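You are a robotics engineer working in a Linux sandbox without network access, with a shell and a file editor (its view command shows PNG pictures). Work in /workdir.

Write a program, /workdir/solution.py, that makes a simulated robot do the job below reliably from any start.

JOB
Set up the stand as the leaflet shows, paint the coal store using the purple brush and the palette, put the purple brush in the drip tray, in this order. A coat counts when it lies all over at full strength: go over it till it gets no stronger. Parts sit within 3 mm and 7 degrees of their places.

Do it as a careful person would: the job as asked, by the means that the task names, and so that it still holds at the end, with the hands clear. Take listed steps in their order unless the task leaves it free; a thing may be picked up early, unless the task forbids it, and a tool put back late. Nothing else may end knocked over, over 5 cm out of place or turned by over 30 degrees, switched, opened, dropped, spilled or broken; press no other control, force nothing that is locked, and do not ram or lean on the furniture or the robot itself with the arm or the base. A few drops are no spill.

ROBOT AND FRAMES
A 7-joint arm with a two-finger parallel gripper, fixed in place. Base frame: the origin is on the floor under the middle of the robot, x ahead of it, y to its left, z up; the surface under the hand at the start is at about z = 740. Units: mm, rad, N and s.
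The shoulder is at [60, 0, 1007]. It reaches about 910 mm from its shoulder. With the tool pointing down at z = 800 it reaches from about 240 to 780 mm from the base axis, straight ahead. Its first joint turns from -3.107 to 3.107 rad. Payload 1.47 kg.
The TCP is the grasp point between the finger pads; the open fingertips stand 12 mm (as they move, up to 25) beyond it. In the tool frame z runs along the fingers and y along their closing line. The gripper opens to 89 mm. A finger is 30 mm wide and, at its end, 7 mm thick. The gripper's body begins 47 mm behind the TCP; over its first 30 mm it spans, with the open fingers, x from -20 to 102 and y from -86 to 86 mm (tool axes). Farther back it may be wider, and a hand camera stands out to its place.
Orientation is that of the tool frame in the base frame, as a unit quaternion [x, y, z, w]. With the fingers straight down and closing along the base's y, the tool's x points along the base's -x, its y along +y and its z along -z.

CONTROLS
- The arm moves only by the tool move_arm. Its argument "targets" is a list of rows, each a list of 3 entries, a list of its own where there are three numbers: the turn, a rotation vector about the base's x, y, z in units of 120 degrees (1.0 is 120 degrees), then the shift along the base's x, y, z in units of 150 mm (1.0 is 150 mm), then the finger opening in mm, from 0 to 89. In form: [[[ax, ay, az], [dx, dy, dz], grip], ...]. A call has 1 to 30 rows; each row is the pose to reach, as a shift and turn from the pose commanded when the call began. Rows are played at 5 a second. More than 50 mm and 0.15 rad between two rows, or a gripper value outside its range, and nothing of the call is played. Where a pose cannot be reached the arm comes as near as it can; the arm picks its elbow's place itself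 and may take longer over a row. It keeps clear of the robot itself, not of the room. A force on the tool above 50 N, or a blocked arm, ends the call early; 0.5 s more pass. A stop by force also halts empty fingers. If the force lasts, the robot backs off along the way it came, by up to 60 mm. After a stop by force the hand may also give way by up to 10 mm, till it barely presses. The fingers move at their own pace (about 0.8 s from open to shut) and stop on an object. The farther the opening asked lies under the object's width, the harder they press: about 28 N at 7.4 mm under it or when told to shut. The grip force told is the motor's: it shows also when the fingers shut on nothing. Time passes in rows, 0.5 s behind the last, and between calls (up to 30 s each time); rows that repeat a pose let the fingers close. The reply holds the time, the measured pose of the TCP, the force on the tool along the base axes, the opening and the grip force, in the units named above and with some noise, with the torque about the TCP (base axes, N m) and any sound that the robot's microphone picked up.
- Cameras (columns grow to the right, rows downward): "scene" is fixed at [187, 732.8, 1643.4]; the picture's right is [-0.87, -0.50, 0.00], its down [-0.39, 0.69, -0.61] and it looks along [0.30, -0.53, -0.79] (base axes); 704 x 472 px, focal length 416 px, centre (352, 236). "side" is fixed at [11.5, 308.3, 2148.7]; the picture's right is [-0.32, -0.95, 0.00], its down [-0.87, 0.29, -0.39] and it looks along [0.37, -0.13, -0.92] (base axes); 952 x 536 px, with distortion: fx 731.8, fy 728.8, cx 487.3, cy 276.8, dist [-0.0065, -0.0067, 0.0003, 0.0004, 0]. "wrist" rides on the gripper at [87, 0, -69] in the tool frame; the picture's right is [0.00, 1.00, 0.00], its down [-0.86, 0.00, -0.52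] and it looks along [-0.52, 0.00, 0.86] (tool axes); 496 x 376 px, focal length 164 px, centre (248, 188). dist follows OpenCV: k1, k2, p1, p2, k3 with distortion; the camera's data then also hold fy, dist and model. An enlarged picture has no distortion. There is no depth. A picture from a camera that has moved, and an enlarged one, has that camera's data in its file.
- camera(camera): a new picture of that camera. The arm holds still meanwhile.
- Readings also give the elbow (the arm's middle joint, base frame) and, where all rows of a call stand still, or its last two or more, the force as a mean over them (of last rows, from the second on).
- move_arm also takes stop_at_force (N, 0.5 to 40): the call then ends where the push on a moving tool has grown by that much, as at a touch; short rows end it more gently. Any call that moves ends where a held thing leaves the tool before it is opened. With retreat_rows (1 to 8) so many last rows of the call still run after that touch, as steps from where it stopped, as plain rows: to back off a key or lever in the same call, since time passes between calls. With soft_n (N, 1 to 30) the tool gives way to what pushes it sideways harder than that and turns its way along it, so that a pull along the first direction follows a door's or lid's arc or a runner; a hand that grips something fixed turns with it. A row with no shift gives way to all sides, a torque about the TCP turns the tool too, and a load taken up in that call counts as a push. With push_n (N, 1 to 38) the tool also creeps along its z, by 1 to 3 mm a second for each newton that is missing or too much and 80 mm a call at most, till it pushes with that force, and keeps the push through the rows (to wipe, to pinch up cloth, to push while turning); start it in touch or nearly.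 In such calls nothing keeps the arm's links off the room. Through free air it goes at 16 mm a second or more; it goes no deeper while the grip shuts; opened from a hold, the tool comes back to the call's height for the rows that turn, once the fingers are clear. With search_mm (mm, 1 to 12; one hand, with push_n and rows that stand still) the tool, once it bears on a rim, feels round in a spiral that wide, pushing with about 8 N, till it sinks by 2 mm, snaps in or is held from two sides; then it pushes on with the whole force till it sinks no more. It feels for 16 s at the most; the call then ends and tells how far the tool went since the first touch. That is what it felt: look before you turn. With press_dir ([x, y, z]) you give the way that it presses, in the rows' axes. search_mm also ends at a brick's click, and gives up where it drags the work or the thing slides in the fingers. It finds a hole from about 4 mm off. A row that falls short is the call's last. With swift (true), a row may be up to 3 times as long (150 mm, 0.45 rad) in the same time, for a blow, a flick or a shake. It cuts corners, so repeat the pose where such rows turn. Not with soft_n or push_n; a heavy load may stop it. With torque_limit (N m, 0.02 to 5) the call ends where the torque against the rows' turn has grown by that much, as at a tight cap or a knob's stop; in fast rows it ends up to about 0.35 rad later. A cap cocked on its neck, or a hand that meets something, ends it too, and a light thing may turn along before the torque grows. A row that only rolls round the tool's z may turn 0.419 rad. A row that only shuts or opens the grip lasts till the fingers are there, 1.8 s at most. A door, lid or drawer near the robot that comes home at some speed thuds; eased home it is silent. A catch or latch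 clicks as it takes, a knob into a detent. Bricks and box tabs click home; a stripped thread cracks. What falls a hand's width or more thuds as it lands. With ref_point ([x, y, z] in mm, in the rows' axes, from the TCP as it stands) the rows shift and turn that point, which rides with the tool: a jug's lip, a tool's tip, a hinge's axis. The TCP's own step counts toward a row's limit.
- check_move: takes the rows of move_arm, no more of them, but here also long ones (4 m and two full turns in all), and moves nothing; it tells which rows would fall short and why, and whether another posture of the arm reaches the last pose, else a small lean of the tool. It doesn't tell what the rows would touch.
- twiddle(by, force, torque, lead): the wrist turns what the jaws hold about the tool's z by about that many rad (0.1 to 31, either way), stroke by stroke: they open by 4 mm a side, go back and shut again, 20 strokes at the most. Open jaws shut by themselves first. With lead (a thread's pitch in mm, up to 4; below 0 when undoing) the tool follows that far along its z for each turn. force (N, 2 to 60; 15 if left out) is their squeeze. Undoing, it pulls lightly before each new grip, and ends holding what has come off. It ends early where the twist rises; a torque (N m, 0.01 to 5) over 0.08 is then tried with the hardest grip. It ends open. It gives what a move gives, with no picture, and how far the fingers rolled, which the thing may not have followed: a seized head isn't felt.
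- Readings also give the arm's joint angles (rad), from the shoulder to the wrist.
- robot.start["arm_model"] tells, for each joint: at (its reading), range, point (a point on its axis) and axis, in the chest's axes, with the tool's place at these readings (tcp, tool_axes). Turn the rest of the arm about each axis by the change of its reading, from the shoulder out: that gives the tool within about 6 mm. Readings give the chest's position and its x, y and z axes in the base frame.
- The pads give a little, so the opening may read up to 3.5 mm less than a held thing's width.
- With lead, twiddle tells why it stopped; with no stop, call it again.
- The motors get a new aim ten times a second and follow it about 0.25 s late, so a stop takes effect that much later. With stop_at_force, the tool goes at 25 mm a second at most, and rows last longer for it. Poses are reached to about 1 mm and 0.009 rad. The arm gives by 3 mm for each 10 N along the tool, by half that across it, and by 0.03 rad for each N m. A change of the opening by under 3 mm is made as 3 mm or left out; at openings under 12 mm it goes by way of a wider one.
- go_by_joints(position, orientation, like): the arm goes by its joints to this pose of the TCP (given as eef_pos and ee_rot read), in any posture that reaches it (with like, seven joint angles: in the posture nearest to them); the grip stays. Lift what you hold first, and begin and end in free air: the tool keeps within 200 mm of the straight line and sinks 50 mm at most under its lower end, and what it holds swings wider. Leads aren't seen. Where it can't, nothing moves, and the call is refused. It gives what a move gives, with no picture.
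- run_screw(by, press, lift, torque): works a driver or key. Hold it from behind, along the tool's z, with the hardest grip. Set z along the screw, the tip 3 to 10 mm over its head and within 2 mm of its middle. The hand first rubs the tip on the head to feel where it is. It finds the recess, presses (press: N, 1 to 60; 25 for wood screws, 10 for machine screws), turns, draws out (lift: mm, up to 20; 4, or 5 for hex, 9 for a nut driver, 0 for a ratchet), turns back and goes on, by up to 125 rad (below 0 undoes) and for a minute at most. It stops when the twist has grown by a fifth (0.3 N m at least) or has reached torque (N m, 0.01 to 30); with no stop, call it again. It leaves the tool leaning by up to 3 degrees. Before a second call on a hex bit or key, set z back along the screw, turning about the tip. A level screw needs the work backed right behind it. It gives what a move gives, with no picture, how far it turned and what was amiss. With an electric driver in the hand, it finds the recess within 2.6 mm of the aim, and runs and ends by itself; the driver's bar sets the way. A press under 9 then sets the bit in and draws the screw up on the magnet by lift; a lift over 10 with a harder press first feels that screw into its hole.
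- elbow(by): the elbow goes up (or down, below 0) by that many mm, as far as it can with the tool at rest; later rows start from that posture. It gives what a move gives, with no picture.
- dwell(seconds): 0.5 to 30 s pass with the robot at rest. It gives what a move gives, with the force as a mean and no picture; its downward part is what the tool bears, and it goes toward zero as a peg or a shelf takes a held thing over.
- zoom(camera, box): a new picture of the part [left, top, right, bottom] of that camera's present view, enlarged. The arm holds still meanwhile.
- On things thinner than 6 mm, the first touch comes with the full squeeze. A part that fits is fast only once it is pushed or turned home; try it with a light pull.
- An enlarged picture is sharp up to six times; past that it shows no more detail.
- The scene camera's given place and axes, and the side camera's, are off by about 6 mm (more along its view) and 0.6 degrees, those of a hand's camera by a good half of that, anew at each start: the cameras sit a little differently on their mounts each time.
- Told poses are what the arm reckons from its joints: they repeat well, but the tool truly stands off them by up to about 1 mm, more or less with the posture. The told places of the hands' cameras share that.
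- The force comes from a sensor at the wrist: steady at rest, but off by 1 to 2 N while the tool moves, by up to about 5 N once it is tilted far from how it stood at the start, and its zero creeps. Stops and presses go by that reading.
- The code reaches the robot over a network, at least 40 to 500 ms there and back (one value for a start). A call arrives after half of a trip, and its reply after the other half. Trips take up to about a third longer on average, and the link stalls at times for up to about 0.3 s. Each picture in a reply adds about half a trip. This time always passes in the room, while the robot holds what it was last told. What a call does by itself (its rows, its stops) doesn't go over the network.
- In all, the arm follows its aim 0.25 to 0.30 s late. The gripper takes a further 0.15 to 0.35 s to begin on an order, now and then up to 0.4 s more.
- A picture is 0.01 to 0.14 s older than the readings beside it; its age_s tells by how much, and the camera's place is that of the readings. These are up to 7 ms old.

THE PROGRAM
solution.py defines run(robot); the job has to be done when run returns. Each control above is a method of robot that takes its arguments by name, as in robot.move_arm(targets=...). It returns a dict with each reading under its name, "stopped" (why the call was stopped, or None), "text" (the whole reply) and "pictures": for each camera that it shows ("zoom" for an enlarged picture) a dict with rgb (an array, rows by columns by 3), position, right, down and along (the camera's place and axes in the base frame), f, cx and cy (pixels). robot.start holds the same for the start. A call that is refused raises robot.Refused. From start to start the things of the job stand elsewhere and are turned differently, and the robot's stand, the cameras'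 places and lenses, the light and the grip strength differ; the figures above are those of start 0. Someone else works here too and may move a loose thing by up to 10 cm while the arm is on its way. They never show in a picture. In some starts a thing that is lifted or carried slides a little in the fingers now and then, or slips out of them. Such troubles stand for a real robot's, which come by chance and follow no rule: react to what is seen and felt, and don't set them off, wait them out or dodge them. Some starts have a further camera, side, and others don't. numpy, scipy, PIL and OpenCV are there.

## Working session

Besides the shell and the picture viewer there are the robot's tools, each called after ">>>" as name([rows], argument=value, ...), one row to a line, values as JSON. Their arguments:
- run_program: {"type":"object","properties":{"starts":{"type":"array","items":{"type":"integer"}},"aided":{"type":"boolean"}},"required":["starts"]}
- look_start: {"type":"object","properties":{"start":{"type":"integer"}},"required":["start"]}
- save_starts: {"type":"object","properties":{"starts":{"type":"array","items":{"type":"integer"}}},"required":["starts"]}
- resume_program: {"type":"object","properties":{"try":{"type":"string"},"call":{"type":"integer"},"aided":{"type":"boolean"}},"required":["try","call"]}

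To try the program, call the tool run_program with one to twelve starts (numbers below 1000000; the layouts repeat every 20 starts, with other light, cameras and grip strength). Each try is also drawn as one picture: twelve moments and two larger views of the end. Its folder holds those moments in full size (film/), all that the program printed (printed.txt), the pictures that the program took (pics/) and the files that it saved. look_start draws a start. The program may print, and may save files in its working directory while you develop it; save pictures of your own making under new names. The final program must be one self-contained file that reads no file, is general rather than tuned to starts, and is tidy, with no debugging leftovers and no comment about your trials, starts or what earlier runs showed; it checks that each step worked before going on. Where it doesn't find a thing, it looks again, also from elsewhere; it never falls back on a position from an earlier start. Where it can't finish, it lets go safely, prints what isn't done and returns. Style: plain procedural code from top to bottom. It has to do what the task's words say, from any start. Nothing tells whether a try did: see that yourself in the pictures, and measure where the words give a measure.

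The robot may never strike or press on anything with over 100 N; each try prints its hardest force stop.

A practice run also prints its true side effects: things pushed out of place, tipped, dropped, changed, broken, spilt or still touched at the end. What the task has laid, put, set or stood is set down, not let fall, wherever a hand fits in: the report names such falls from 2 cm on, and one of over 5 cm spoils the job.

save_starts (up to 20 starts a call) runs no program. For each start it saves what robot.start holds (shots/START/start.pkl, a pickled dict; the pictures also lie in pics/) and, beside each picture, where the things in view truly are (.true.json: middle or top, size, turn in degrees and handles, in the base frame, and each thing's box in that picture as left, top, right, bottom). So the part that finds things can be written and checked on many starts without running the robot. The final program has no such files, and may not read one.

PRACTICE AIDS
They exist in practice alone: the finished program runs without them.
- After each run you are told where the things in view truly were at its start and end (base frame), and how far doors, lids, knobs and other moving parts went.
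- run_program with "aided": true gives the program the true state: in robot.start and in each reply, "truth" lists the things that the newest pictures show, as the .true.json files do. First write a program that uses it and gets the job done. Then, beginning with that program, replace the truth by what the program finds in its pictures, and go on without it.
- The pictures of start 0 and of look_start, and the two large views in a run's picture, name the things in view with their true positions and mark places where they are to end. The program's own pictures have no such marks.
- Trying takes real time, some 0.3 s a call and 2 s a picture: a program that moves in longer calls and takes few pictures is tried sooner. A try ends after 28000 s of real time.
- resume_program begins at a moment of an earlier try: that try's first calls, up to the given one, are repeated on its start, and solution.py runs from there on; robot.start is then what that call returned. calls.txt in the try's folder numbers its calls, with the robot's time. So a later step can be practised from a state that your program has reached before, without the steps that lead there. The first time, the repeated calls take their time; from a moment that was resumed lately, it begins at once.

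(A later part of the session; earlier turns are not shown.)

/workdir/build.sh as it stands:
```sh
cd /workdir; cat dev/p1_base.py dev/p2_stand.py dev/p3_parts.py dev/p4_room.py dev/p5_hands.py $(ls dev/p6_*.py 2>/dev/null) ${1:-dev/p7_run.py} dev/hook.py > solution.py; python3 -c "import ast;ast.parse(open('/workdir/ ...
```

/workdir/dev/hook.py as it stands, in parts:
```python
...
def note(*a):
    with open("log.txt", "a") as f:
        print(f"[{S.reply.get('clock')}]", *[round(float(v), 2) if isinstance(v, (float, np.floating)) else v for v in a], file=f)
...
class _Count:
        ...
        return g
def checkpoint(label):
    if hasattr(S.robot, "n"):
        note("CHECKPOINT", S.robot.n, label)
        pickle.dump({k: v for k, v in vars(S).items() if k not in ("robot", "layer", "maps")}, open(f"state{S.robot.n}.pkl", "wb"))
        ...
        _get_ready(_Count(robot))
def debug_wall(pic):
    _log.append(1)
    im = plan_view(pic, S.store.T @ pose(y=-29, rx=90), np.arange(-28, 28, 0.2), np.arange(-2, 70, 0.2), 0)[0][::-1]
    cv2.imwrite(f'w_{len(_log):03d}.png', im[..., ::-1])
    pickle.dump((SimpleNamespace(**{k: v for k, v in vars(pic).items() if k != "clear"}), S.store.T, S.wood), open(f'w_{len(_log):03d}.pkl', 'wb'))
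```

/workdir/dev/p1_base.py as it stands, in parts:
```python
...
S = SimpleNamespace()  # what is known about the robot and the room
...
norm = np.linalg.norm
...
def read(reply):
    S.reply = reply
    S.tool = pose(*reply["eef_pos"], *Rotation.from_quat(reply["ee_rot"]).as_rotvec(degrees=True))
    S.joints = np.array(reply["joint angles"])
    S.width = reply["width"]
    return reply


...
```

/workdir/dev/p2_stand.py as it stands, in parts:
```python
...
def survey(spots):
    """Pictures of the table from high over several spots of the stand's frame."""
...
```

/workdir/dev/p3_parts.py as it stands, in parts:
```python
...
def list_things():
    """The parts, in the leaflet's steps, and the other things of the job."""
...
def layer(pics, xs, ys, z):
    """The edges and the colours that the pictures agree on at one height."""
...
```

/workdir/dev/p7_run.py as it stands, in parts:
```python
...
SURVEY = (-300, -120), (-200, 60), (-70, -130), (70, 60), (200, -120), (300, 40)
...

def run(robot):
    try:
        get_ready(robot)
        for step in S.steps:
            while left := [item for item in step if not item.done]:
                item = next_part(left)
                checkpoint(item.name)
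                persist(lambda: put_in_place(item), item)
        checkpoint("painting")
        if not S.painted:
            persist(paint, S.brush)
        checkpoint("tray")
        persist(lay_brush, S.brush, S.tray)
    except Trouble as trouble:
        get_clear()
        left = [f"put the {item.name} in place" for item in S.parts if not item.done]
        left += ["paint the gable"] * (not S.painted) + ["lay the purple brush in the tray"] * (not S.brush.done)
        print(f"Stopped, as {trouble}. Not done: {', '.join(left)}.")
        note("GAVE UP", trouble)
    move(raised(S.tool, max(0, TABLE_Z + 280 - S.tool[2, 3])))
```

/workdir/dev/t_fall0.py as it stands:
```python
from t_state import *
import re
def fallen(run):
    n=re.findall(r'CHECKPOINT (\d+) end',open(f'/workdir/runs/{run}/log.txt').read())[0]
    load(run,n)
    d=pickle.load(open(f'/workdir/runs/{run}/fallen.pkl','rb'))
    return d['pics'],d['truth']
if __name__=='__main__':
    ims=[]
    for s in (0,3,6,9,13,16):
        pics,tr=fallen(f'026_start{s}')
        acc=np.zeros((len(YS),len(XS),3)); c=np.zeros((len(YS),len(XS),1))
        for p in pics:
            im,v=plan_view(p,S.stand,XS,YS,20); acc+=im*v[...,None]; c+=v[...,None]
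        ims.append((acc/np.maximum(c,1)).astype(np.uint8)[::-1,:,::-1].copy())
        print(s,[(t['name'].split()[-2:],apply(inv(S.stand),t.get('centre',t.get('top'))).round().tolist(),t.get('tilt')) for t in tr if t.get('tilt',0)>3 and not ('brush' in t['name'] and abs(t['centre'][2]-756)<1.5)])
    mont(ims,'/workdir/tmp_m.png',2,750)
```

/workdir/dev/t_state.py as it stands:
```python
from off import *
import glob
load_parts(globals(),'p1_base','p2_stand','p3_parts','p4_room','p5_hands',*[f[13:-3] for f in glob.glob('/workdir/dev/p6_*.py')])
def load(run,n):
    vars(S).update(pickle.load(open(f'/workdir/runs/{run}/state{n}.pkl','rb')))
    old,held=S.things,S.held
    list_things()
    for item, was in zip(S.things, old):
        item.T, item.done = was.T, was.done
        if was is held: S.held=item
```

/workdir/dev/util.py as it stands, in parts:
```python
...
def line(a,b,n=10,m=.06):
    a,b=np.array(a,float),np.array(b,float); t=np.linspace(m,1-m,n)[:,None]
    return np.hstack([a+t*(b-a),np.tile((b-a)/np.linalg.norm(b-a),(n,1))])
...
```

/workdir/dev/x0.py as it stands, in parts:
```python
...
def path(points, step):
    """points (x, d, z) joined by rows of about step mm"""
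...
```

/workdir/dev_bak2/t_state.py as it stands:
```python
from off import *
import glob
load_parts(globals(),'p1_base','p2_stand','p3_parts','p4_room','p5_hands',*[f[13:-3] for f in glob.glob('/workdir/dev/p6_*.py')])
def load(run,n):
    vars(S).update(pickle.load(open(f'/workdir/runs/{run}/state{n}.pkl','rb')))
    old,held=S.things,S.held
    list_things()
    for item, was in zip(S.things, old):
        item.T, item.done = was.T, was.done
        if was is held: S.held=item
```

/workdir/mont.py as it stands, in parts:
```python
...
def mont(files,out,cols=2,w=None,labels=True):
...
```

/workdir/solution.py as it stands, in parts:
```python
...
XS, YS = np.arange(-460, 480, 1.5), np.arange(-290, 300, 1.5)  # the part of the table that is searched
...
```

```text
  candidate thimble cup True 0.04678711403763436 [  84.27 -224.15   13.74] 85.0 from [  82.5  -224.     13.66]
  candidate thimble cup True 0.008216135269874025 [  88.14 -224.23   13.72] 85.0 from [  82.5  -224.     13.66]
  candidate thimble cup True 0.061691877894473446 [-415.21  -74.75   24.73] 85.0 from [-405.    -75.5    24.66]
0 thimble cup ok dropped 0.78 [196. -93.  13.] err [-0.5 -0.5  0.7] tilt 178 180 31
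  candidate palette False 0.5609207153320312 [ 324.96 -111.97    8.04] 0.0 from [ 325.5 -111.5    8. ]
0 palette ok  0.56 [ 326. -112.    9.] err [-0.6 -0.3 -1.1] tilt 0 0 4
  candidate beaker False 0.8165390491485596 [-321.23 -203.58   24.3 ] 0.0 from [-321.  -204.5   24. ]
  candidate beaker False 0.21986991167068481 [-86.9  276.22  24.03] 0.0 from [-88.5 275.5  24. ]
  candidate beaker False 0.28143778443336487 [-132.74  275.52   23.91] 0.0 from [-132.  274.   24.]
0 beaker ok  0.81 [-321. -202.   24.] err [-0.7 -1.4  0.2] tilt 0 0 2
  candidate handle False 0.24767445606422872 [30.34 52.22 28.28] 0.0 from [31.5 52.  28.5]
  candidate handle False 0.15678391827225313 [-15.5   51.07  28.5 ] 0.0 from [-12.   52.   28.5]
  candidate handle False 0.18152273554760417 [101.71  51.19  28.74] 0.0 from [102.   50.5  28.5]
  candidate handle True 0.584027886390686 [-70.34  31.34  38.78] 90.0 from [-72.   32.5  39. ]
  candidate handle True 0.6448953747749329 [-63.53  26.87  38.62] 90.0 from [-72.   32.5  39. ]
  candidate handle True 0.2850575378076279 [-67.75  27.1   28.62] 90.0 from [-73.5  29.5  28. ]
  candidate handle True 0.6108657717704773 [-63.67  26.78  37.  ] 89.0 from [-73.5  29.5  28. ]
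  candidate handle True 0.15335173911089972 [-79.91  44.26  27.41] 90.0 from [-84.  46.  28.]
  candidate handle True 0.18523417444472368 [-75.2   41.91  27.45] 90.0 from [-84.  46.  28.]
  candidate handle True 0.5459464192390442 [-124.8   -61.96   17.15] 90.0 from [-117.  -62.   17.]
  candidate handle True 0.4754391610622406 [-121.99  -61.55   17.35] 90.0 from [-117.  -62.   17.]
  candidate handle True 0.3072405741973188 [-70.05  27.72  21.62] 97.0 from [-72.  28.  17.]
  candidate handle True 0.1477963501731966 [-66.2   27.95  17.19] 90.0 from [-72.  28.  17.]
  candidate handle True 0.3981135643511156 [-77.82  61.48  17.05] 90.0 from [-78.  64.  17.]
  candidate handle True 0.3753730577551809 [-74.41  61.    17.17] 90.0 from [-78.  64.  17.]
  candidate handle True 0.4765060842037201 [-123.92  -61.01   19.67] 93.0 from [-115.5  -60.5   28. ]
  candidate handle True 0.5028843879699707 [-109.53  -61.26   19.75] 96.0 from [-115.5  -60.5   28. ]
0 handle ok dropped 0.67 [-62.  28.  39.] err [-1.2 -0.8 -0.5] tilt 90 89 38
p3_parts:220: RuntimeWarning: invalid value encountered in arccos
  candidate cradle False 0.5990011692047119 [202.64 -45.76   7.12] 0.0 from [202.5 -44.    7. ]
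  candidate cradle False 0.27130934596061707 [178.16 -46.85   7.03] nan from [181.5 -48.5   7. ]
  candidate cradle False 0.20232086984315678 [250.51  59.15   6.85] 0.0 from [249.   53.5   7. ]
0 cradle ok  0.6 [204. -46.   7.] err [-1.  -0.2 -0. ] tilt 0 0 5
  candidate coal store False 0.2790882857018542 [236.08  26.33  33.37] 0.0 from [235.5   28.    33.65]
  candidate coal store False -0.29368499546670224 [255.75  71.42  32.94] 0.0 from [255.    70.    33.65]
  candidate coal store True -0.0821001942340101 [115.95 202.17  46.61] 88.0 from [115.5  203.5   46.26]
  candidate coal store True -0.10168095170528957 [114.25 190.39  46.65] 88.0 from [115.5  203.5   46.26]
  candidate coal store True -0.16581296890519998 [429.17 239.64  28.46] 78.0 from [439.5  239.5   24.26]
  candidate coal store True -0.23736892815756072 [439.14 229.25  24.27] 88.0 from [439.5  239.5   24.26]
  candidate coal store True -0.3107005003257217 [ -37.47 -245.68   46.33] 88.0 from [ -34.5  -231.5    46.26]
  candidate coal store True -0.1843395181551507 [ -26.27 -253.21   45.18] 87.0 from [ -34.5  -231.5    46.26]
  candidate coal store True -0.35141930052708936 [ -39.95 -235.3    35.32] 88.0 from [ -36.   -236.     35.26]
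  candidate coal store True -0.22080455867318594 [ -29.36 -257.05   33.56] 87.0 from [ -36.   -236.     35.26]
  candidate coal store True -0.14787944423104848 [425.8  236.57  36.41] 76.0 from [427.5  233.5   35.26]
  candidate coal store True -0.19575329676711084 [425.58 224.52  35.22] 88.0 from [427.5  233.5   35.26]
  candidate coal store True -0.3427885439934938 [ -40.47 -239.52   24.27] 88.0 from [ -43.5  -239.     24.26]
  candidate coal store True -0.25670574909093025 [ -46.38 -260.06   24.25] 88.0 from [ -43.5  -239.     24.26]
  candidate coal store True -0.1371180192497523 [415.24 237.65  33.3 ] 77.0 from [417.   239.5   24.26]
  candidate coal store True -0.27589299336242024 [417.61 237.77  24.43] 88.0 from [417.   239.5   24.26]
0 coal store NOT FOUND [(array([254.,  62.,  24.]), 88)] 47
  candidate red brush False 0.578758955001831 [-107.32 -160.31   16.08] 90.0 from [-108.95 -161.     16.  ]
< truncated lines 153-439 >
...90.0 from [-90. -59.  16.]
6 sponge BAD dropped 0.64 [-82. -56.  37.] err [-0.1 -0.1  1.1] tilt 0 90 29
  candidate thimble cup False 0.7456647157669067 [ -77.3  -204.05   12.9 ] 0.0 from [ -78. -203.   13.]
  candidate thimble cup False 0.38605521916023655 [222.55 -19.42  12.96] 0.0 from [223.5 -20.   13. ]
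  candidate thimble cup False 0.4127046465873718 [399.18 133.69  12.98] 0.0 from [396. 133.  13.]
6 thimble cup ok  0.74 [ -77. -204.   12.] err [-0.1  0.4  0.4] tilt 0 0 1
  candidate thimble cup False 0.38605521916023655 [222.55 -19.42  12.96] 0.0 from [223.5 -20.   13. ]
  candidate thimble cup False 0.4127046465873718 [399.18 133.69  12.98] 0.0 from [396. 133.  13.]
  candidate thimble cup True 0.8370649814605713 [224.7  -22.93  13.42] 85.0 from [225.   -23.    13.66]
  candidate thimble cup True 0.745751678943634 [225.13 -21.68  12.3 ] 98.0 from [225.   -23.    13.66]
  candidate thimble cup True 0.8712328672409058 [224.78 -22.89  13.25] 84.0 from [223.5  -21.5   24.66]
  candidate thimble cup True 0.6872501969337463 [225.14 -22.17  13.59] 98.0 from [223.5  -21.5   24.66]
  candidate thimble cup True 0.11564258250397164 [  48.85 -205.39   24.65] 85.0 from [  33.   -207.5    24.66]
  candidate thimble cup True -0.024005836623432253 [  19.84 -213.93   24.69] 85.0 from [  33.   -207.5    24.66]
  candidate thimble cup True 0.045986597859246636 [ 142.36 -213.06   24.73] 85.0 from [ 141.   -207.5    24.66]
  candidate thimble cup True 0.03724215931789254 [ 153.33 -213.21   24.61] 85.0 from [ 141.   -207.5    24.66]
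  candidate thimble cup True -0.22559327510639737 [ 540.23 -180.16   35.67] 85.0 from [ 538.5  -180.5    35.66]
  candidate thimble cup True -0.24099999867177246 [ 538.74 -180.22   35.73] 85.0 from [ 538.5  -180.5    35.66]
  candidate thimble cup True -0.011008206198511616 [-419.48  -77.81   13.96] 85.0 from [-408.    -78.5    13.66]
  candidate thimble cup True 0.012958595617951318 [-412.17  -77.74   13.65] 85.0 from [-408.    -78.5    13.66]
  candidate thimble cup True 0.044375087678887315 [160.9  147.89  13.65] 85.0 from [163.5  148.    13.66]
  candidate thimble cup True 0.001291621859640768 [165.12 147.95  13.73] 85.0 from [163.5  148.    13.66]
6 thimble cup ok dropped 0.86 [224. -24.  13.] err [ 0.3  0.8 -0.2] tilt 84 85 25
  candidate palette True 0.277656221053888 [220.95 199.57  29.69] 94.0 from [222.  185.5  32. ]
  candidate palette True 0.3108364584187351 [221.14 202.07  30.92] 78.0 from [222.  185.5  32. ]
  candidate palette True 0.6564715504646301 [ 60.66 -35.72  29.86] 0.0 from [ 61.5 -36.5  30. ]
  candidate palette True 0.3927447255378971 [226.14 191.55  29.89] 72.0 from [219.  185.5  26. ]
  candidate palette True 0.21521928822281355 [225.82 202.09  28.16] 85.0 from [219.  185.5  26. ]
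  candidate palette True 0.16630816101603862 [206.17 189.81  37.3 ] 73.0 from [210.  182.5  37. ]
  candidate palette True -0.3498307091124244 [207.46 166.88  36.94] 90.0 from [210.  182.5  37. ]
  candidate palette True 0.22034509246783618 [230.37 193.95  21.68] 71.0 from [223.5 188.5  21. ]
  candidate palette True 0.27721814012179385 [220.25 206.79  16.21] 74.0 from [223.5 188.5  21. ]
  candidate palette True 0.229235399667696 [207.15 194.61  48.06] 90.0 from [208.5 179.5  48. ]
  candidate palette True -0.35765666118606276 [204.88 164.19  47.93] 90.0 from [208.5 179.5  48. ]
  candidate palette True 0.0007494582796314653 [ 60.43 -35.89  31.07] 180.0 from [ 61.5 -36.5  30. ]
  candidate palette True 0.25806639576096235 [104.26 202.35  50.63] 73.0 from [100.5 197.5  43. ]
  candidate palette True 0.2928613397428378 [104.5  204.43  49.78] 104.0 from [100.5 197.5  43. ]
6 palette ok dropped 0.66 [ 60. -35.  30.] err [ 0.2 -0.5 -0.6] tilt 0 0 46
  candidate beaker False 0.8547245860099792 [-264.61  -29.08   23.82] 0.0 from [-264.  -29.   24.]
  candidate beaker False 0.3254651129245758 [ 129.47 -175.36   24.14] 0.0 from [ 126.  -171.5   24. ]
  candidate beaker False 0.36295613646507263 [ 75.31 183.28  23.91] 0.0 from [ 73.5 181.   24. ]
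6 beaker ok  0.85 [-265.  -30.   23.] err [0.2 0.9 0.3] tilt 0 0 2
  candidate handle False 0.25618276414248714 [-44.16  52.51  28.92] 0.0 from [-45.   52.   28.5]
  candidate handle False 0.32676413655281067 [-113.49   52.37   28.91] 0.0 from [-111.    52.    28.5]
  candidate handle False 0.3395527641014632 [-49.04 -31.52  28.73] 0.0 from [-46.5 -30.5  28.5]
  candidate handle True 0.6386889219284058 [-272.1    84.1    16.75] 90.0 from [-273.   85.   17.]
  candidate handle True 0.7112994194030762 [-280.68   84.17   16.88] 90.0 from [-273.   85.   17.]
  candidate handle True 0.6587541428066391 [-272.25   84.15   16.46] 92.0 from [-270.    83.5   28. ]
  candidate handle True 0.7716810703277588 [-281.1    84.08   16.32] 87.0 from [-270.    83.5   28. ]
  candidate handle True 0.34881904833597066 [219.7  198.61  39.72] 90.0 from [217.5 199.   39. ]
  candidate handle True 0.44411211976983955 [228.46 198.16  39.55] 90.0 from [217.5 199.   39. ]
  candidate handle True 0.7086980938911438 [-280.69   84.17   16.86] 90.0 from [-292.5   86.5   17. ]
  candidate handle True 0.6423144032454522 [-272.03   84.19   16.74] 90.0 from [-292.5   86.5   17. ]
  candidate handle True 0.3206874649841865 [218.01 202.45  28.29] 90.0 from [214.5 203.5  28. ]
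  candidate handle True 0.41487494249378143 [237.28 199.27  34.3 ] 92.0 from [214.5 203.5  28. ]
  candidate handle True 0.43165997722263055 [188.82 201.2   39.35] 90.0 from [198.  200.5  39. ]
  candidate handle True 0.4359690439897229 [196.8  200.61  39.43] 90.0 from [198.  200.5  39. ]
  candidate handle True 0.4183622034600568 [-135.94   58.32   16.96] 90.0 from [-139.5   50.5   17. ]
  candidate handle True 0.5590600213553969 [-137.66   47.91   10.85] 81.0 from [-139.5   50.5   17. ]
6 handle ok dropped 0.76 [-281.   84.   16.] err [ 0.2  0.3 -0.2] tilt 87 90 36
  candidate brown pot False 0.41619242339986406 [-298.07 -172.6    35.35] 0.0 from [-298.5 -173.    35. ]
  candidate brown pot False 0.15591646437311946 [-216.08 -136.17   35.63] 0.0 from [-216. -137.   35.]
  candidate brown pot False 0.05819137010846387 [-160.96  200.35   34.69] 0.0 from [-163.5  199.    35. ]
  candidate brown pot True 0.41619242339986406 [-298.07 -172.6    35.35] 0.0 from [-298.5 -173.    35. ]
  candidate brown pot True 0.6134358394066485 [257.62  58.41  16.74] 90.0 from [256.5  58.   28. ]
  candidate brown pot True 0.41815266826424247 [257.34  56.52  17.36] 82.0 from [256.5  58.   28. ]
  candidate brown pot True -0.2502042991803006 [-120.88 -137.54   17.29] 90.0 from [-139.5 -138.5   17. ]
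  candidate brown pot True -0.27804148792112904 [-129.01 -138.07   17.2 ] 90.0 from [-139.5 -138.5   17. ]
  candidate brown pot True -0.3376626468706674 [-108.39 -101.32   16.45] 90.0 from [-108. -107.   17.]
  candidate brown pot True -0.3091311956578544 [-109.23  -99.73   12.19] 96.0 from [-108. -107.   17.]
  candidate brown pot True 0.15591646437311946 [-216.08 -136.17   35.63] 0.0 from [-216. -137.   35.]
  candidate brown pot True 0.6218082095022854 [257.64  58.42  16.72] 90.0 from [256.5  58.   17. ]
  candidate brown pot True 0.42832592397793046 [257.26  56.76  16.69] 82.0 from [256.5  58.   17. ]
  candidate brown pot True -0.21207791951866706 [-106.18 -132.54   32.03] 103.0 from [-112.5 -137.    39. ]
  candidate brown pot True -0.20199579803922818 [-121.4  -131.41   38.67] 90.0 from [-112.5 -137.    39. ]
  candidate brown pot True -0.12380931058006817 [-297.32 -171.77   29.44] 176.0 from [-301.5 -168.5   35. ]
  candidate brown pot True 0.4062561724967731 [-297.96 -172.57   35.71] 0.0 from [-297.  -168.5   46. ]
9 brown pot ok dropped 0.62 [258.  59.  17.] err [-0.  -0.2 -0.5] tilt 90 90 35
  candidate red pot False 0.7525162100791931 [-298.07 -172.6    35.35] 0.0 from [-298.5 -173.    35. ]
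  candidate red pot False 0.06773572764331703 [-216.08 -136.17   35.63] 0.0 from [-216. -137.   35.]
  candidate red pot False 0.3280382088075354 [-161.07  200.35   34.72] 0.0 from [-163.5  200.5   35. ]
9 red pot ok  0.75 [-298. -173.   35.] err [-0.1  0.7  0.1] tilt 0 0 2
  candidate cream pot False 0.9077706336975098 [-216.08 -136.17   35.63] 0.0 from [-216. -137.   35.]
  candidate cream pot False 0.44314421032824575 [-256.23   46.89   34.66] 0.0 from [-256.5   47.5   35. ]
  candidate cream pot False 0.273593497755565 [-130.82  195.57   34.76] 0.0 from [-132.   197.5   35. ]
9 cream pot ok  0.91 [-216. -136.   35.] err [-0.1 -0.1  0.4] tilt 0 0 2
  candidate grey pot False 0.7369565367698669 [-256.23   46.89   34.66] 0.0 from [-256.5   47.5   35. ]
  candidate grey pot False 0.23702989518642426 [-447.82 -138.36   35.02] 0.0 from [-445.5 -135.5   35. ]
9 grey pot ok  0.76 [-256.   47.   35.] err [ 0.1  0.1 -0.6] tilt 0 0 2
  candidate sponge False 0.7397540807723999 [-204.93  157.69   15.09] 0.0 from [-205.5  157.    15. ]
9 sponge ok  0.75 [-206.  158.   15.] err [ 0.6 -0.2 -0.2] tilt 0 0 3
  candidate thimble cup False 0.8815028667449951 [207.58 -94.99  12.94] 0.0 from [207. -95.  13.]
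  candidate thimble cup False 0.8048780560493469 [ 279.88 -190.36   13.02] 0.0 from [ 279.  -189.5   13. ]
  candidate thimble cup False 0.21768508851528168 [ 477.01 -169.18   13.03] 0.0 from [ 475.5 -170.    13. ]
9 thimble cup ok  0.88 [207. -94.  13.] err [ 0.7 -0.5 -0.3] tilt 0 0 1
  candidate thimble cup False 0.8048780560493469 [ 279.88 -190.36   13.02] 0.0 from [ 279.  -189.5   13. ]
  candidate thimble cup False 0.21768508851528168 [ 477.01 -169.18   13.03] 0.0 from [ 475.5 -170.    13. ]
9 thimble cup ok  0.81 [ 280. -189.   13.] err [-0.2 -1.  -0.2] tilt 0 0 1
  candidate palette False 0.6594090461730957 [315.87 -92.02   7.96] 0.0 from [316.5 -92.    8. ]
9 palette ok  0.66 [316. -91.   9.] err [-0.  -0.8 -1.3] tilt 0 0 4
  candidate beaker False 0.21722100407453726 [  2.44 115.36  23.96] 0.0 from [ -0.  113.5  24. ]
  candidate beaker False 0.22972352802753448 [-455.36 -158.43   23.94] 0.0 from [-454.5 -158.    24. ]
  candidate beaker True 0.35234495997428894 [ 126.43 -177.56   21.57] 90.0 from [ 112.5 -174.5   22. ]
  candidate beaker True 0.3431549072265625 [ 125.97 -177.82   21.82] 90.0 from [ 112.5 -174.5   22. ]
  candidate beaker True 0.3363119661808014 [  88.51 -173.48   21.73] 90.0 from [  84.  -171.5   22. ]
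  candidate beaker True 0.35702285170555115 [  86.92 -173.52   21.99] 90.0 from [  84.  -171.5   22. ]
  candidate beaker True 0.38279232382774353 [  38.92 -168.03   21.92] 90.0 from [  43.5 -167.    22. ]
  candidate beaker True 0.38634368777275085 [  35.81 -168.24   22.14] 90.0 from [  43.5 -167.    22. ]
  candidate beaker True 0.31230780482292175 [ 118.23 -176.39   33.13] 90.0 from [ 106.5 -167.    33. ]
  candidate beaker True 0.2618073523044586 [ 114.15 -175.91   33.24] 90.0 from [ 106.5 -167.    33. ]
  candidate beaker True 0.3601880669593811 [-79.46 185.35  30.38] 102.0 from [-60. 178.  33.]
  candidate beaker True 0.24230767786502838 [-64.7  177.97  32.74] 90.0 from [-60. 178.  33.]
  candidate beaker True 0.5029672384262085 [ 153.78 -181.26   20.68] 87.0 from [ 126.  -168.5   33. ]
  candidate beaker True 0.3871171772480011 [ 152.84 -178.98   23.63] 81.0 from [ 126.  -168.5   33. ]
  candidate beaker True 0.2941015958786011 [  90.28 -170.42   43.98] 90.0 from [  94.5 -171.5   44. ]
  candidate beaker True 0.38407284021377563 [  90.2  -170.76   43.92] 90.0 from [  94.5 -171.5   44. ]
9 beaker BAD dropped 0.34 [100. 152.  22.] err [  54.3 -333.6   -1.6] tilt 87 90 32
  candidate handle False 0.7272189259529114 [ -3.18 113.54  28.49] 0.0 from [ -3.  113.5  28.5]
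  candidate handle False 0.15785391971606197 [-71.32  53.08  28.58] 0.0 from [-69.   52.   28.5]
  candidate handle False 0.26966237553850236 [-13.34  52.26  28.39] 0.0 from [-12.   52.   28.5]
9 handle ok  0.72 [ -3. 113.  28.] err [0.3 0.3 0.2] tilt 0 0 1
  candidate cradle False 0.7422381043434143 [-174.48   95.84    6.85] 0.0 from [-175.5   95.5    7. ]
  candidate cradle False 0.4175177216529846 [-110.32 -141.59    6.81] 0.0 from [-109.5 -138.5    7. ]
  candidate cradle False 0.2567860782146454 [-165.51  107.04    6.97] 0.0 from [-159.   107.5    7. ]
9 cradle ok  0.74 [-174.   96.    7.] err [-0.1 -0.1 -0.4] tilt 0 0 4
  candidate coal store False 0.601247251033783 [282.39 209.75  33.5 ] 0.0 from [283.5  209.5   33.65]
9 coal store ok  0.64 [281. 211.  34.] err [ 1.  -0.9 -0.8] tilt 0 0 3
  candidate red brush False 0.49544557929039 [-107.31 -161.35   15.76] 90.0 from [-108.2  -160.25   16.  ]
  candidate red brush False 0.5431399345397949 [-107.58 -117.14   16.37] 90.0 from [-108.95 -118.25   16.  ]
  candidate red brush True 0.4549237787723541 [-107.   -163.51    8.42] 95.0 from [-109.7 -162.5    5. ]
  candidate red brush True 0.499485045671463 [-146.91 -117.64    5.18] 90.0 from [-145.3 -122.     5. ]
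  candidate red brush True 0.49544557929039 [-107.31 -161.35   15.76] 90.0 from [-108.2  -160.25   16.  ]
  candidate red brush True 0.5431399345397949 [-107.58 -117.14   16.37] 90.0 from [-108.95 -118.25   16.  ]
  candidate red brush True 0.5080013871192932 [-108.75 -156.84   27.25] 90.0 from [-106.7  -157.25   27.  ]
  candidate red brush True 0.47332510352134705 [-106.11 -116.56   27.04] 90.0 from [-106.7 -116.    27. ]
9 red brush ok dropped 0.53 [-107. -118.   16.] err [-0.5  0.8  0.1] tilt 90 90 6
  candidate red brush False 0.49544557929039 [-107.31 -161.35   15.76] 90.0 from [-108.2  -160.25   16.  ]
  candidate red brush True 0.4549237787723541 [-107.   -163.51    8.42] 95.0 from [-109.7 -162.5    5. ]
  candidate red brush True 0.48915605427595327 [-121.33 -117.48    7.3 ] 87.0 from [-145.3 -122.     5. ]
  candidate red brush True 0.49544557929039 [-107.31 -161.35   15.76] 90.0 from [-108.2  -160.25   16.  ]
  candidate red brush True 0.5080013871192932 [-108.75 -156.84   27.25] 90.0 from [-106.7  -157.25   27.  ]
  candidate red brush True 0.47332510352134705 [-106.11 -116.56   27.04] 90.0 from [-106.7 -116.    27. ]
9 red brush BAD dropped 0.51 [-107. -160.   16.] err [-1.8  3.1 11. ] tilt 90 90 5
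  candidate purple brush False 0.516772449016571 [  98.79 -118.89   16.06] 90.0 from [  98.8  -118.25   16.  ]
  candidate purple brush True 0.14540136847861274 [  98.3  -116.24    5.25] 90.0 from [ 101.05 -120.5     5.  ]
  candidate purple brush True 0.516772449016571 [  98.79 -118.89   16.06] 90.0 from [  98.8  -118.25   16.  ]
  candidate purple brush True 0.5004169344902039 [  98.94 -114.73   26.61] 90.0 from [  98.05 -115.25   27.  ]
9 purple brush ok dropped 0.52 [  99. -118.   16.] err [-0.1 -1.3 -0.2] tilt 90 90 4
  candidate drip tray False 0.9318181872367859 [  90.3  -178.09    5.87] 0.0 from [  90.  -177.5    6. ]
  candidate drip tray False 0.7699410319328308 [  71.87 -175.97    6.32] 0.0 from [  70.5 -176.     6. ]
  candidate drip tray False 0.8094612956047058 [ 104.14 -179.54    6.12] 0.0 from [ 109.5 -180.5    6. ]
9 drip tray ok  0.93 [  90. -178.    4.] err [ 0.3 -0.5  1.6] tilt 0 None 4
```

```bash
cd /workdir && cat /tmp/f_*.txt | grep -v candidate | grep -v "ok  0" | cut -c1-120
```

```text
0 brown pot NOT FOUND [(array([-251.,  -92.,   17.]), 90)] 37
0 red pot ok dropped 0.74 [108. 151.  17.] err [-0.2 -0.3 -0.4] tilt 90 90 35
0 cream pot ok dropped 0.67 [ 276. -147.   17.] err [-0.4  1.2  0.4] tilt 83 90 37
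0 grey pot NOT FOUND [(array([ 236., -113.,   17.]), 90)] 36
0 sponge ok dropped 0.82 [-115. -132.   12.] err [ 0.2 -1.4 -0.5] tilt 88 93 35
0 thimble cup ok dropped 0.78 [196. -93.  13.] err [-0.5 -0.5  0.7] tilt 178 180 31
0 handle ok dropped 0.67 [-62.  28.  39.] err [-1.2 -0.8 -0.5] tilt 90 89 38
p3_parts:220: RuntimeWarning: invalid value encountered in arccos
0 coal store NOT FOUND [(array([254.,  62.,  24.]), 88)] 47
0 red brush ok dropped 1.0 [-106. -159.   16.] err [-0.9 -1.2  0.5] tilt 91 90 3
13 brown pot NOT FOUND [(array([451., -57.,  16.]), 90)] 31
13 red pot ok dropped 0.74 [-259.   74.   16.] err [-0.2  1.   0.9] tilt 91 90 34
3 brown pot BAD dropped 0.48 [ -31. -139.   18.] err [-39.8  -3.1  -0.8] tilt 90 90 38
3 red pot BAD dropped 0.44 [54. 23. 40.] err [-59.6 -67.5 -26.1] tilt 96 89 36
3 cream pot ok dropped 0.82 [-253.  -70.   18.] err [ 0.4 -0.2 -0.5] tilt 90 90 37
3 grey pot BAD dropped 0.49 [-123.   12.   40.] err [ 134.2 -147.4   -5.1] tilt 0 91 38
3 sponge ok dropped 0.73 [136.  38.  33.] err [ 0.2 -0.9 -0.8] tilt 90 90 37
3 thimble cup ok dropped 0.76 [236.  -9.  15.] err [ 0.2 -0.9 -1.5] tilt 85 85 30
3 palette ok dropped 0.66 [ 159. -111.   22.] err [-1.  -1.3 -1.2] tilt 92 90 50
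3 handle ok dropped 0.68 [-170.  -75.   18.] err [0.7 0.1 1.1] tilt 91 90 36
3 coal store BAD dropped 0.41 [-20.  25.  51.] err [ 12.2  26.5 -26.5] tilt 88 142 37
3 red brush NOT FOUND [(array([-107., -159.,   17.]), 90), (array([  4., -41.,  28.]), 90)] 3
3 red brush NOT FOUND [(array([-107., -159.,   17.]), 90), (array([  4., -41.,  28.]), 90)] 3
6 brown pot BAD  0.61 [301.  32.  46.] err [-484.2 -120.6  -11.6] tilt 0 10 2
6 red pot BAD dropped 0.44 [-183.  -89.   34.] err [485.6 120.5  11.9] tilt 9 0 28
6 cream pot NOT FOUND [(array([267., -96.,  16.]), 90)] 30
6 grey pot NOT FOUND [(array([  86., -170.,   26.]), 79)] 35
6 sponge BAD dropped 0.64 [-82. -56.  37.] err [-0.1 -0.1  1.1] tilt 0 90 29
6 thimble cup ok dropped 0.86 [224. -24.  13.] err [ 0.3  0.8 -0.2] tilt 84 85 25
6 palette ok dropped 0.66 [ 60. -35.  30.] err [ 0.2 -0.5 -0.6] tilt 0 0 46
6 handle ok dropped 0.76 [-281.   84.   16.] err [ 0.2  0.3 -0.2] tilt 87 90 36
9 brown pot ok dropped 0.62 [258.  59.  17.] err [-0.  -0.2 -0.5] tilt 90 90 35
9 beaker BAD dropped 0.34 [100. 152.  22.] err [  54.3 -333.6   -1.6] tilt 87 90 32
9 red brush ok dropped 0.53 [-107. -118.   16.] err [-0.5  0.8  0.1] tilt 90 90 6
9 red brush BAD dropped 0.51 [-107. -160.   16.] err [-1.8  3.1 11. ] tilt 90 90 5
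9 purple brush ok dropped 0.52 [  99. -118.   16.] err [-0.1 -1.3 -0.2] tilt 90 90 4
```

```bash
cd /workdir && python3 - <<'E'
import re
h=open('dev/hook.py').read()
a=h.index('def checkpoint'); b=h.index('def debug_wall')
h=h[:a]+'''def _plain(pics):
    return [SimpleNamespace(**{k: v for k, v in vars(p).items() if k != "clear"}) for p in pics]
def checkpoint(label):
    if hasattr(S.robot, "n"):
        note("CHECKPOINT", S.robot.n, label)
        pickle.dump({k: v for k, v in vars(S).items() if k not in ("robot", "layer", "maps", "first_look")}, open(f"state{S.robot.n}.pkl", "wb"))
        if not os.path.exists("first.pkl") and hasattr(S, "first_look"): pickle.dump(_plain(S.first_look), open("first.pkl", "wb"))
_run, _get_ready = run, get_ready
def get_ready(robot):
    if robot.start["clock"] > 1:
        states = [(line.split(), pickle.load(open("/workdir/runs/%s/state%s.pkl" % tuple(line.split()), "rb"))) for line in open("/workdir/resume.txt") if line.strip()]
        (folder, n), state = min(states, key=lambda s: norm(s[1]["joints"] - robot.start["joint angles"]) + 0.001 * abs(s[1]["reply"]["clock"] - robot.start["clock"]))
        S.view, S.bare, S.painted = None, None, False
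        vars(S).update(state)
        S.robot = _Count(robot, int(n))
        first = f"/workdir/runs/{folder}/first.pkl"
        S.first_look = pickle.load(open(first, "rb")) if os.path.exists(first) else pickle.load(open(f"/workdir/sv/{folder.split('start')[1]}.pkl", "rb"))["pics"]
        old, held = S.things, S.held
        list_things()
        for item, was in zip(S.things, old):
            item.T, item.done, item.dropped = was.T, was.done, getattr(was, "dropped", False)
            if hasattr(was, "home"): item.home = was.home
            if was is held: S.held = item
        read(robot.start)
        note("RESUMED", folder, n)
    else:
        _get_ready(_Count(robot))
'''+h[b:]
open('dev/hook.py','w').write(h)
open('dev/x_surv.py','w').write(open('dev/p7_run.py').read()+'''
def run(robot):
    get_ready(robot)
    pickle.dump(_plain(survey(SURVEY)), open("same.pkl", "wb"))
''')
E
for s in 0 3 6 9 13 16; do echo 026_start$s $(grep -o "CHECKPOINT [0-9]* end" runs/026_start$s/log.txt | cut -d' ' -f2); done | tee resume.txt; sh build.sh dev/x_surv.py; df -h /workdir | tail -1
```

```text
026_start0 215
026_start3 223
026_start6 223
026_start9 173
026_start13 248
026_start16 193
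/dev/vda        252G  6.1G   76G   8% /
```

>>> resume_program(try="026_start0", call=215)

```text
start 0: the program ran to its end; ended at 369 s after 36 calls; force stops 0; side effects: none; picture: runs/027_start0/film.png
truly, at the start (base frame, mm): stubby brown paint pot middle [581.0, 538.0, 775.0], turned 29.0 degrees; stubby red paint pot middle [674.0, 560.0, 775.0], turned 60.0 degrees; stubby cream paint pot middle [500.0, 540.0, 775.0], turned 64.0 degrees; stubby grey paint pot middle [415.0, 519.0, 775.0], turned -157.0 degrees; thimble cup middle [434.0, 32.0, 753.0], turned -80.0 degrees; thimble cup middle [375.0, 25.0, 753.0], turned 15.0 degrees; brush washing beaker middle [389.0, 586.0, 764.0], turned -92.0 degrees; dabbing sponge middle [617.0, 459.0, 755.0], turned -121.0 degrees; wooden painting handle middle [374.0, -47.0, 768.0], turned -36.0 degrees; model cradle middle [597.0, 45.0, 747.0], turned 151.0 degrees; coal store middle [668.0, -45.0, 774.0], turned 0.0 degrees; palette middle [480.0, -59.0, 749.0], turned -62.0 degrees; red round brush middle [432.0, 372.0, 756.0], turned 1.0 degrees; red round brush middle [474.0, 372.0, 756.0], turned 1.0 degrees; purple brush middle [474.0, 166.0, 756.0], turned 1.0 degrees; drip tray top [407.0, 164.0, 744.0], turned -90.0 degrees
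truly, at the end (base frame, mm): stubby brown paint pot middle [499.0, 517.0, 757.0], turned 10.0 degrees; stubby red paint pot middle [743.0, 158.0, 757.0], turned -7.0 degrees; stubby cream paint pot middle [445.0, -10.0, 757.0], turned 58.0 degrees; stubby grey paint pot middle [479.0, 30.0, 757.0], turned -162.0 degrees; thimble cup middle [440.0, 25.0, 753.0], turned -85.0 degrees; thimble cup middle [499.0, 70.0, 753.0], turned -36.0 degrees; brush washing beaker middle [389.0, 586.0, 764.0], turned -92.0 degrees; dabbing sponge middle [459.0, 381.0, 752.0], turned -180.0 degrees; wooden painting handle middle [619.0, 328.0, 779.0], turned -30.0 degrees; model cradle middle [546.0, 62.0, 747.0], turned -178.0 degrees; coal store middle [654.0, 12.0, 764.0], turned -26.0 degrees; palette middle [480.0, -60.0, 749.0], turned -62.0 degrees; red round brush middle [432.0, 372.0, 756.0], turned 1.0 degrees; red round brush middle [518.0, -39.0, 745.0], turned 54.0 degrees; purple brush middle [474.0, 166.0, 756.0], turned 1.0 degrees; drip tray top [407.0, 165.0, 744.0], turned -90.0 degrees
```

>>> resume_program(try="026_start3", call=223)

```text
start 3: the program ran to its end; ended at 415 s after 36 calls; force stops 0; side effects: none; picture: runs/028_start3/film.png
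truly, at the start (base frame, mm): stubby brown paint pot middle [168.0, 593.0, 775.0], turned -88.0 degrees; stubby red paint pot middle [277.0, 342.0, 775.0], turned 70.0 degrees; stubby cream paint pot middle [233.0, 538.0, 775.0], turned 135.0 degrees; stubby grey paint pot middle [150.0, 490.0, 775.0], turned 137.0 degrees; thimble cup middle [531.0, 148.0, 753.0], turned -62.0 degrees; thimble cup middle [650.0, 326.0, 753.0], turned 27.0 degrees; brush washing beaker middle [334.0, 624.0, 764.0], turned -27.0 degrees; dabbing sponge middle [379.0, 702.0, 755.0], turned 177.0 degrees; wooden painting handle middle [643.0, 171.0, 768.0], turned 139.0 degrees; model cradle middle [586.0, 257.0, 747.0], turned -152.0 degrees; coal store middle [710.0, 247.0, 774.0], turned -25.0 degrees; palette middle [573.0, 100.0, 749.0], turned -69.0 degrees; red round brush middle [290.0, 392.0, 756.0], turned 46.0 degrees; red round brush middle [320.0, 422.0, 756.0], turned 46.0 degrees; purple brush middle [465.0, 276.0, 756.0], turned 46.0 degrees; drip tray top [413.0, 239.0, 744.0], turned -45.0 degrees
truly, at the end (base frame, mm): stubby brown paint pot middle [358.0, 352.0, 757.0], turned 51.0 degrees; stubby red paint pot middle [533.0, 407.0, 779.0], turned -175.0 degrees; stubby cream paint pot middle [250.0, 558.0, 757.0], turned -61.0 degrees; stubby grey paint pot middle [400.0, 524.0, 779.0], turned 130.0 degrees; thimble cup middle [531.0, 148.0, 753.0], turned -62.0 degrees; thimble cup middle [639.0, 255.0, 754.0], turned 61.0 degrees; brush washing beaker middle [334.0, 624.0, 764.0], turned -27.0 degrees; dabbing sponge middle [602.0, 359.0, 772.0], turned 141.0 degrees; wooden painting handle middle [306.0, 496.0, 757.0], turned -38.0 degrees; model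 cradle middle [586.0, 257.0, 747.0], turned -152.0 degrees; coal store middle [482.0, 460.0, 790.0], turned -165.0 degrees; palette middle [512.0, 238.0, 761.0], turned -174.0 degrees; red round brush middle [290.0, 392.0, 756.0], turned 45.0 degrees; red round brush middle [452.0, 397.0, 767.0], turned 17.0 degrees; purple brush middle [454.0, 295.0, 760.0], turned -150.0 degrees; drip tray top [413.0, 238.0, 744.0], turned -45.0 degrees
```

>>> resume_program(try="026_start6", call=223)

```text
start 6: the program ran to its end; ended at 416 s after 36 calls; force stops 0; side effects: none; picture: runs/029_start6/film.png
truly, at the start (base frame, mm): stubby brown paint pot middle [195.0, 406.0, 775.0], turned -95.0 degrees; stubby red paint pot middle [596.0, 333.0, 775.0], turned 61.0 degrees; stubby cream paint pot middle [117.0, 407.0, 775.0], turned -135.0 degrees; stubby grey paint pot middle [451.0, 536.0, 775.0], turned 16.0 degrees; thimble cup middle [280.0, 198.0, 753.0], turned 80.0 degrees; thimble cup middle [606.0, 131.0, 753.0], turned 73.0 degrees; brush washing beaker middle [271.0, 454.0, 764.0], turned 136.0 degrees; dabbing sponge middle [397.0, 504.0, 755.0], turned -171.0 degrees; wooden painting handle middle [520.0, 7.0, 768.0], turned -70.0 degrees; model cradle middle [712.0, 112.0, 747.0], turned 46.0 degrees; coal store middle [675.0, 224.0, 774.0], turned -28.0 degrees; palette middle [584.0, -30.0, 749.0], turned 81.0 degrees; red round brush middle [290.0, 250.0, 756.0], turned 46.0 degrees; red round brush middle [320.0, 280.0, 756.0], turned 46.0 degrees; purple brush middle [465.0, 134.0, 756.0], turned 46.0 degrees; drip tray top [414.0, 102.0, 744.0], turned -45.0 degrees
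truly, at the end (base frame, mm): stubby brown paint pot middle [715.0, 97.0, 787.0], turned 169.0 degrees; stubby red paint pot middle [287.0, 355.0, 775.0], turned -85.0 degrees; stubby cream paint pot middle [600.0, 31.0, 757.0], turned -33.0 degrees; stubby grey paint pot middle [420.0, 107.0, 767.0], turned 147.0 degrees; thimble cup middle [280.0, 198.0, 753.0], turned 80.0 degrees; thimble cup middle [621.0, 112.0, 754.0], turned 57.0 degrees; brush washing beaker middle [271.0, 454.0, 764.0], turned 136.0 degrees; dabbing sponge middle [382.0, 306.0, 778.0], turned 164.0 degrees; wooden painting handle middle [340.0, 546.0, 757.0], turned 45.0 degrees; model cradle middle [712.0, 112.0, 747.0], turned 46.0 degrees; coal store middle [536.0, 259.0, 786.0], turned -37.0 degrees; palette middle [497.0, 220.0, 771.0], turned 59.0 degrees; red round brush middle [553.0, 98.0, 745.0], turned -33.0 degrees; red round brush middle [320.0, 280.0, 756.0], turned 46.0 degrees; purple brush middle [466.0, 135.0, 756.0], turned 46.0 degrees; drip tray top [412.0, 98.0, 744.0], turned -46.0 degrees
```

>>> resume_program(try="026_start9", call=173)

```text
start 9: the program ran to its end; ended at 355 s after 36 calls; force stops 0; side effects: none; picture: runs/030_start9/film.png
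truly, at the start (base frame, mm): stubby brown paint pot middle [421.0, 436.0, 775.0], turned 22.0 degrees; stubby red paint pot middle [319.0, 563.0, 775.0], turned -104.0 degrees; stubby cream paint pot middle [356.0, 481.0, 775.0], turned -3.0 degrees; stubby grey paint pot middle [539.0, 521.0, 775.0], turned 75.0 degrees; thimble cup middle [302.0, -15.0, 753.0], turned 139.0 degrees; thimble cup middle [397.0, 58.0, 753.0], turned 168.0 degrees; brush washing beaker middle [416.0, 559.0, 764.0], turned -162.0 degrees; dabbing sponge middle [634.0, 450.0, 755.0], turned 174.0 degrees; wooden painting handle middle [605.0, 268.0, 768.0], turned -129.0 degrees; model cradle middle [486.0, 7.0, 747.0], turned -20.0 degrees; coal store middle [702.0, -17.0, 774.0], turned -4.0 degrees; palette middle [400.0, -51.0, 749.0], turned 0.0 degrees; red round brush middle [332.0, 372.0, 756.0], turned 1.0 degrees; red round brush middle [374.0, 372.0, 756.0], turned 1.0 degrees; purple brush middle [374.0, 166.0, 756.0], turned 1.0 degrees; drip tray top [314.0, 175.0, 744.0], turned -96.0 degrees
truly, at the end (base frame, mm): stubby brown paint pot middle [550.0, 7.0, 757.0], turned -134.0 degrees; stubby red paint pot middle [319.0, 563.0, 775.0], turned -104.0 degrees; stubby cream paint pot middle [356.0, 481.0, 775.0], turned -3.0 degrees; stubby grey paint pot middle [539.0, 521.0, 775.0], turned 75.0 degrees; thimble cup middle [302.0, -15.0, 753.0], turned 139.0 degrees; thimble cup middle [397.0, 58.0, 753.0], turned 168.0 degrees; brush washing beaker middle [644.0, 165.0, 762.0], turned 95.0 degrees; dabbing sponge middle [650.0, 470.0, 755.0], turned 169.0 degrees; wooden painting handle middle [605.0, 268.0, 768.0], turned -129.0 degrees; model cradle middle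 [588.0, 439.0, 747.0], turned 67.0 degrees; coal store middle [702.0, -17.0, 774.0], turned -4.0 degrees; palette middle [400.0, -51.0, 749.0], turned 0.0 degrees; red round brush middle [332.0, 372.0, 756.0], turned 1.0 degrees; red round brush middle [374.0, 372.0, 756.0], turned 1.0 degrees; purple brush middle [374.0, 166.0, 756.0], turned 1.0 degrees; drip tray top [314.0, 175.0, 744.0], turned -96.0 degrees
```

>>> resume_program(try="026_start13", call=248)

```text
start 13: the program ran to its end; ended at 456 s after 36 calls; force stops 0; side effects: none; picture: runs/031_start13/film.png
truly, at the start (base frame, mm): stubby brown paint pot middle [135.0, 451.0, 775.0], turned -120.0 degrees; stubby red paint pot middle [278.0, 477.0, 775.0], turned 140.0 degrees; stubby cream paint pot middle [192.0, 400.0, 775.0], turned -147.0 degrees; stubby grey paint pot middle [377.0, 488.0, 775.0], turned 48.0 degrees; thimble cup middle [563.0, -20.0, 753.0], turned -168.0 degrees; thimble cup middle [674.0, 119.0, 753.0], turned 23.0 degrees; brush washing beaker middle [434.0, 625.0, 764.0], turned 12.0 degrees; dabbing sponge middle [325.0, 524.0, 755.0], turned -178.0 degrees; wooden painting handle middle [826.0, 212.0, 768.0], turned -173.0 degrees; model cradle middle [718.0, 230.0, 747.0], turned 155.0 degrees; coal store middle [770.0, 130.0, 774.0], turned -33.0 degrees; palette middle [668.0, 25.0, 749.0], turned 38.0 degrees; red round brush middle [325.0, 286.0, 756.0], turned 46.0 degrees; red round brush middle [355.0, 315.0, 756.0], turned 46.0 degrees; purple brush middle [501.0, 170.0, 756.0], turned 46.0 degrees; drip tray top [487.0, 111.0, 744.0], turned -47.0 degrees
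truly, at the end (base frame, mm): stubby brown paint pot middle [793.0, -36.0, 757.0], turned 127.0 degrees; stubby red paint pot middle [384.0, 559.0, 757.0], turned 41.0 degrees; stubby cream paint pot middle [319.0, 500.0, 757.0], turned -4.0 degrees; stubby grey paint pot middle [287.0, 388.0, 757.0], turned 127.0 degrees; thimble cup middle [868.0, 9.0, 755.0], turned -108.0 degrees; thimble cup middle [808.0, -63.0, 754.0], turned 12.0 degrees; brush washing beaker middle [456.0, 340.0, 784.0], turned 136.0 degrees; dabbing sponge middle [422.0, 369.0, 772.0], turned -70.0 degrees; wooden painting handle middle [556.0, 273.0, 779.0], turned 105.0 degrees; model cradle middle [630.0, 396.0, 747.0], turned 55.0 degrees; coal store middle [412.0, 205.0, 770.0], turned 152.0 degrees; palette middle [685.0, 140.0, 749.0], turned 69.0 degrees; red round brush middle [325.0, 286.0, 756.0], turned 46.0 degrees; red round brush middle [474.0, 170.0, 758.0], turned 167.0 degrees; purple brush middle [551.0, 166.0, 745.0], turned 42.0 degrees; drip tray top [487.0, 111.0, 744.0], turned -47.0 degrees
```

>>> resume_program(try="026_start16", call=193)

```text
start 16: the program ran to its end; ended at 441 s after 36 calls; force stops 0; side effects: none; picture: runs/032_start16/film.png
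truly, at the start (base frame, mm): stubby brown paint pot middle [230.0, 609.0, 775.0], turned 42.0 degrees; stubby red paint pot middle [558.0, 329.0, 775.0], turned -5.0 degrees; stubby cream paint pot middle [372.0, 655.0, 775.0], turned 94.0 degrees; stubby grey paint pot middle [301.0, 668.0, 775.0], turned -57.0 degrees; thimble cup middle [327.0, 136.0, 753.0], turned -103.0 degrees; thimble cup middle [384.0, 213.0, 753.0], turned 9.0 degrees; brush washing beaker middle [269.0, 737.0, 764.0], turned 85.0 degrees; dabbing sponge middle [552.0, 408.0, 755.0], turned -12.0 degrees; wooden painting handle middle [448.0, 192.0, 768.0], turned -123.0 degrees; model cradle middle [496.0, 97.0, 747.0], turned -63.0 degrees; coal store middle [525.0, 193.0, 774.0], turned 79.0 degrees; palette middle [263.0, 121.0, 749.0], turned -90.0 degrees; red round brush middle [282.0, 522.0, 756.0], turned 1.0 degrees; red round brush middle [324.0, 522.0, 756.0], turned 1.0 degrees; purple brush middle [324.0, 316.0, 756.0], turned 1.0 degrees; drip tray top [267.0, 334.0, 744.0], turned -84.0 degrees
truly, at the end (base frame, mm): stubby brown paint pot middle [270.0, 524.0, 757.0], turned 137.0 degrees; stubby red paint pot middle [558.0, 329.0, 775.0], turned -5.0 degrees; stubby cream paint pot middle [261.0, 662.0, 757.0], turned 37.0 degrees; stubby grey paint pot middle [301.0, 668.0, 775.0], turned -57.0 degrees; thimble cup middle [327.0, 136.0, 753.0], turned -103.0 degrees; thimble cup middle [473.0, 451.0, 775.0], turned 41.0 degrees; brush washing beaker middle [269.0, 737.0, 764.0], turned 85.0 degrees; dabbing sponge middle [330.0, 412.0, 753.0], turned -180.0 degrees; wooden painting handle middle [448.0, 192.0, 768.0], turned -123.0 degrees; model cradle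 middle [482.0, 320.0, 769.0], turned 34.0 degrees; coal store middle [525.0, 193.0, 774.0], turned 79.0 degrees; palette middle [263.0, 121.0, 749.0], turned -90.0 degrees; red round brush middle [349.0, 294.0, 766.0], turned -98.0 degrees; red round brush middle [325.0, 523.0, 756.0], turned 2.0 degrees; purple brush middle [325.0, 316.0, 756.0], turned 1.0 degrees; drip tray top [267.0, 334.0, 744.0], turned -84.0 degrees
```

```bash
cd /workdir && for p in 027_start0 028_start3 029_start6 030_start9 031_start13 032_start16; do cp runs/$p/same.pkl runs/026_${p#*_}/; done; cat > dev/t_fall3.py <<'E'
from t_fall0 import *
ims=[]
for s in (0,3,9,13):
    fallen(f'026_start{s}')
    new=pickle.load(open(f'/workdir/runs/026_start{s}/same.pkl','rb')); old=pickle.load(open(f'/workdir/sv/{s}.pkl','rb'))['pics']
    print(len(new),len(old),np.round([norm((a.frame-b.frame)[:3,3]) for a,b in zip(new,old)][::4],1))
    f1,c1=layer(new,XS,YS,17); f0,c0=layer(old,XS,YS,17)
    d=norm(c1-c0-np.median(c1-c0,axis=(0,1)),axis=2)
    ims+=[cv2.cvtColor(np.uint8(np.clip(d*500,0,255))[::-1],8),cv2.cvtColor(np.uint8(np.clip(norm(f1-f0,axis=2)*300,0,255))[::-1],8)]
mont(ims,'/workdir/tmp_m.png',2,700)
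E
cd dev && python3 t_fall3.py
```

```text
24 24 [2.  1.  1.  0.7 0.6 0.5]
24 24 [3.1 0.6 0.3 0.5 0.8 0.8]
24 24 [1.8 1.5 0.4 1.8 2.3 0.6]
24 24 [1.8 1.2 1.  1.3 1.7 1.9]
```

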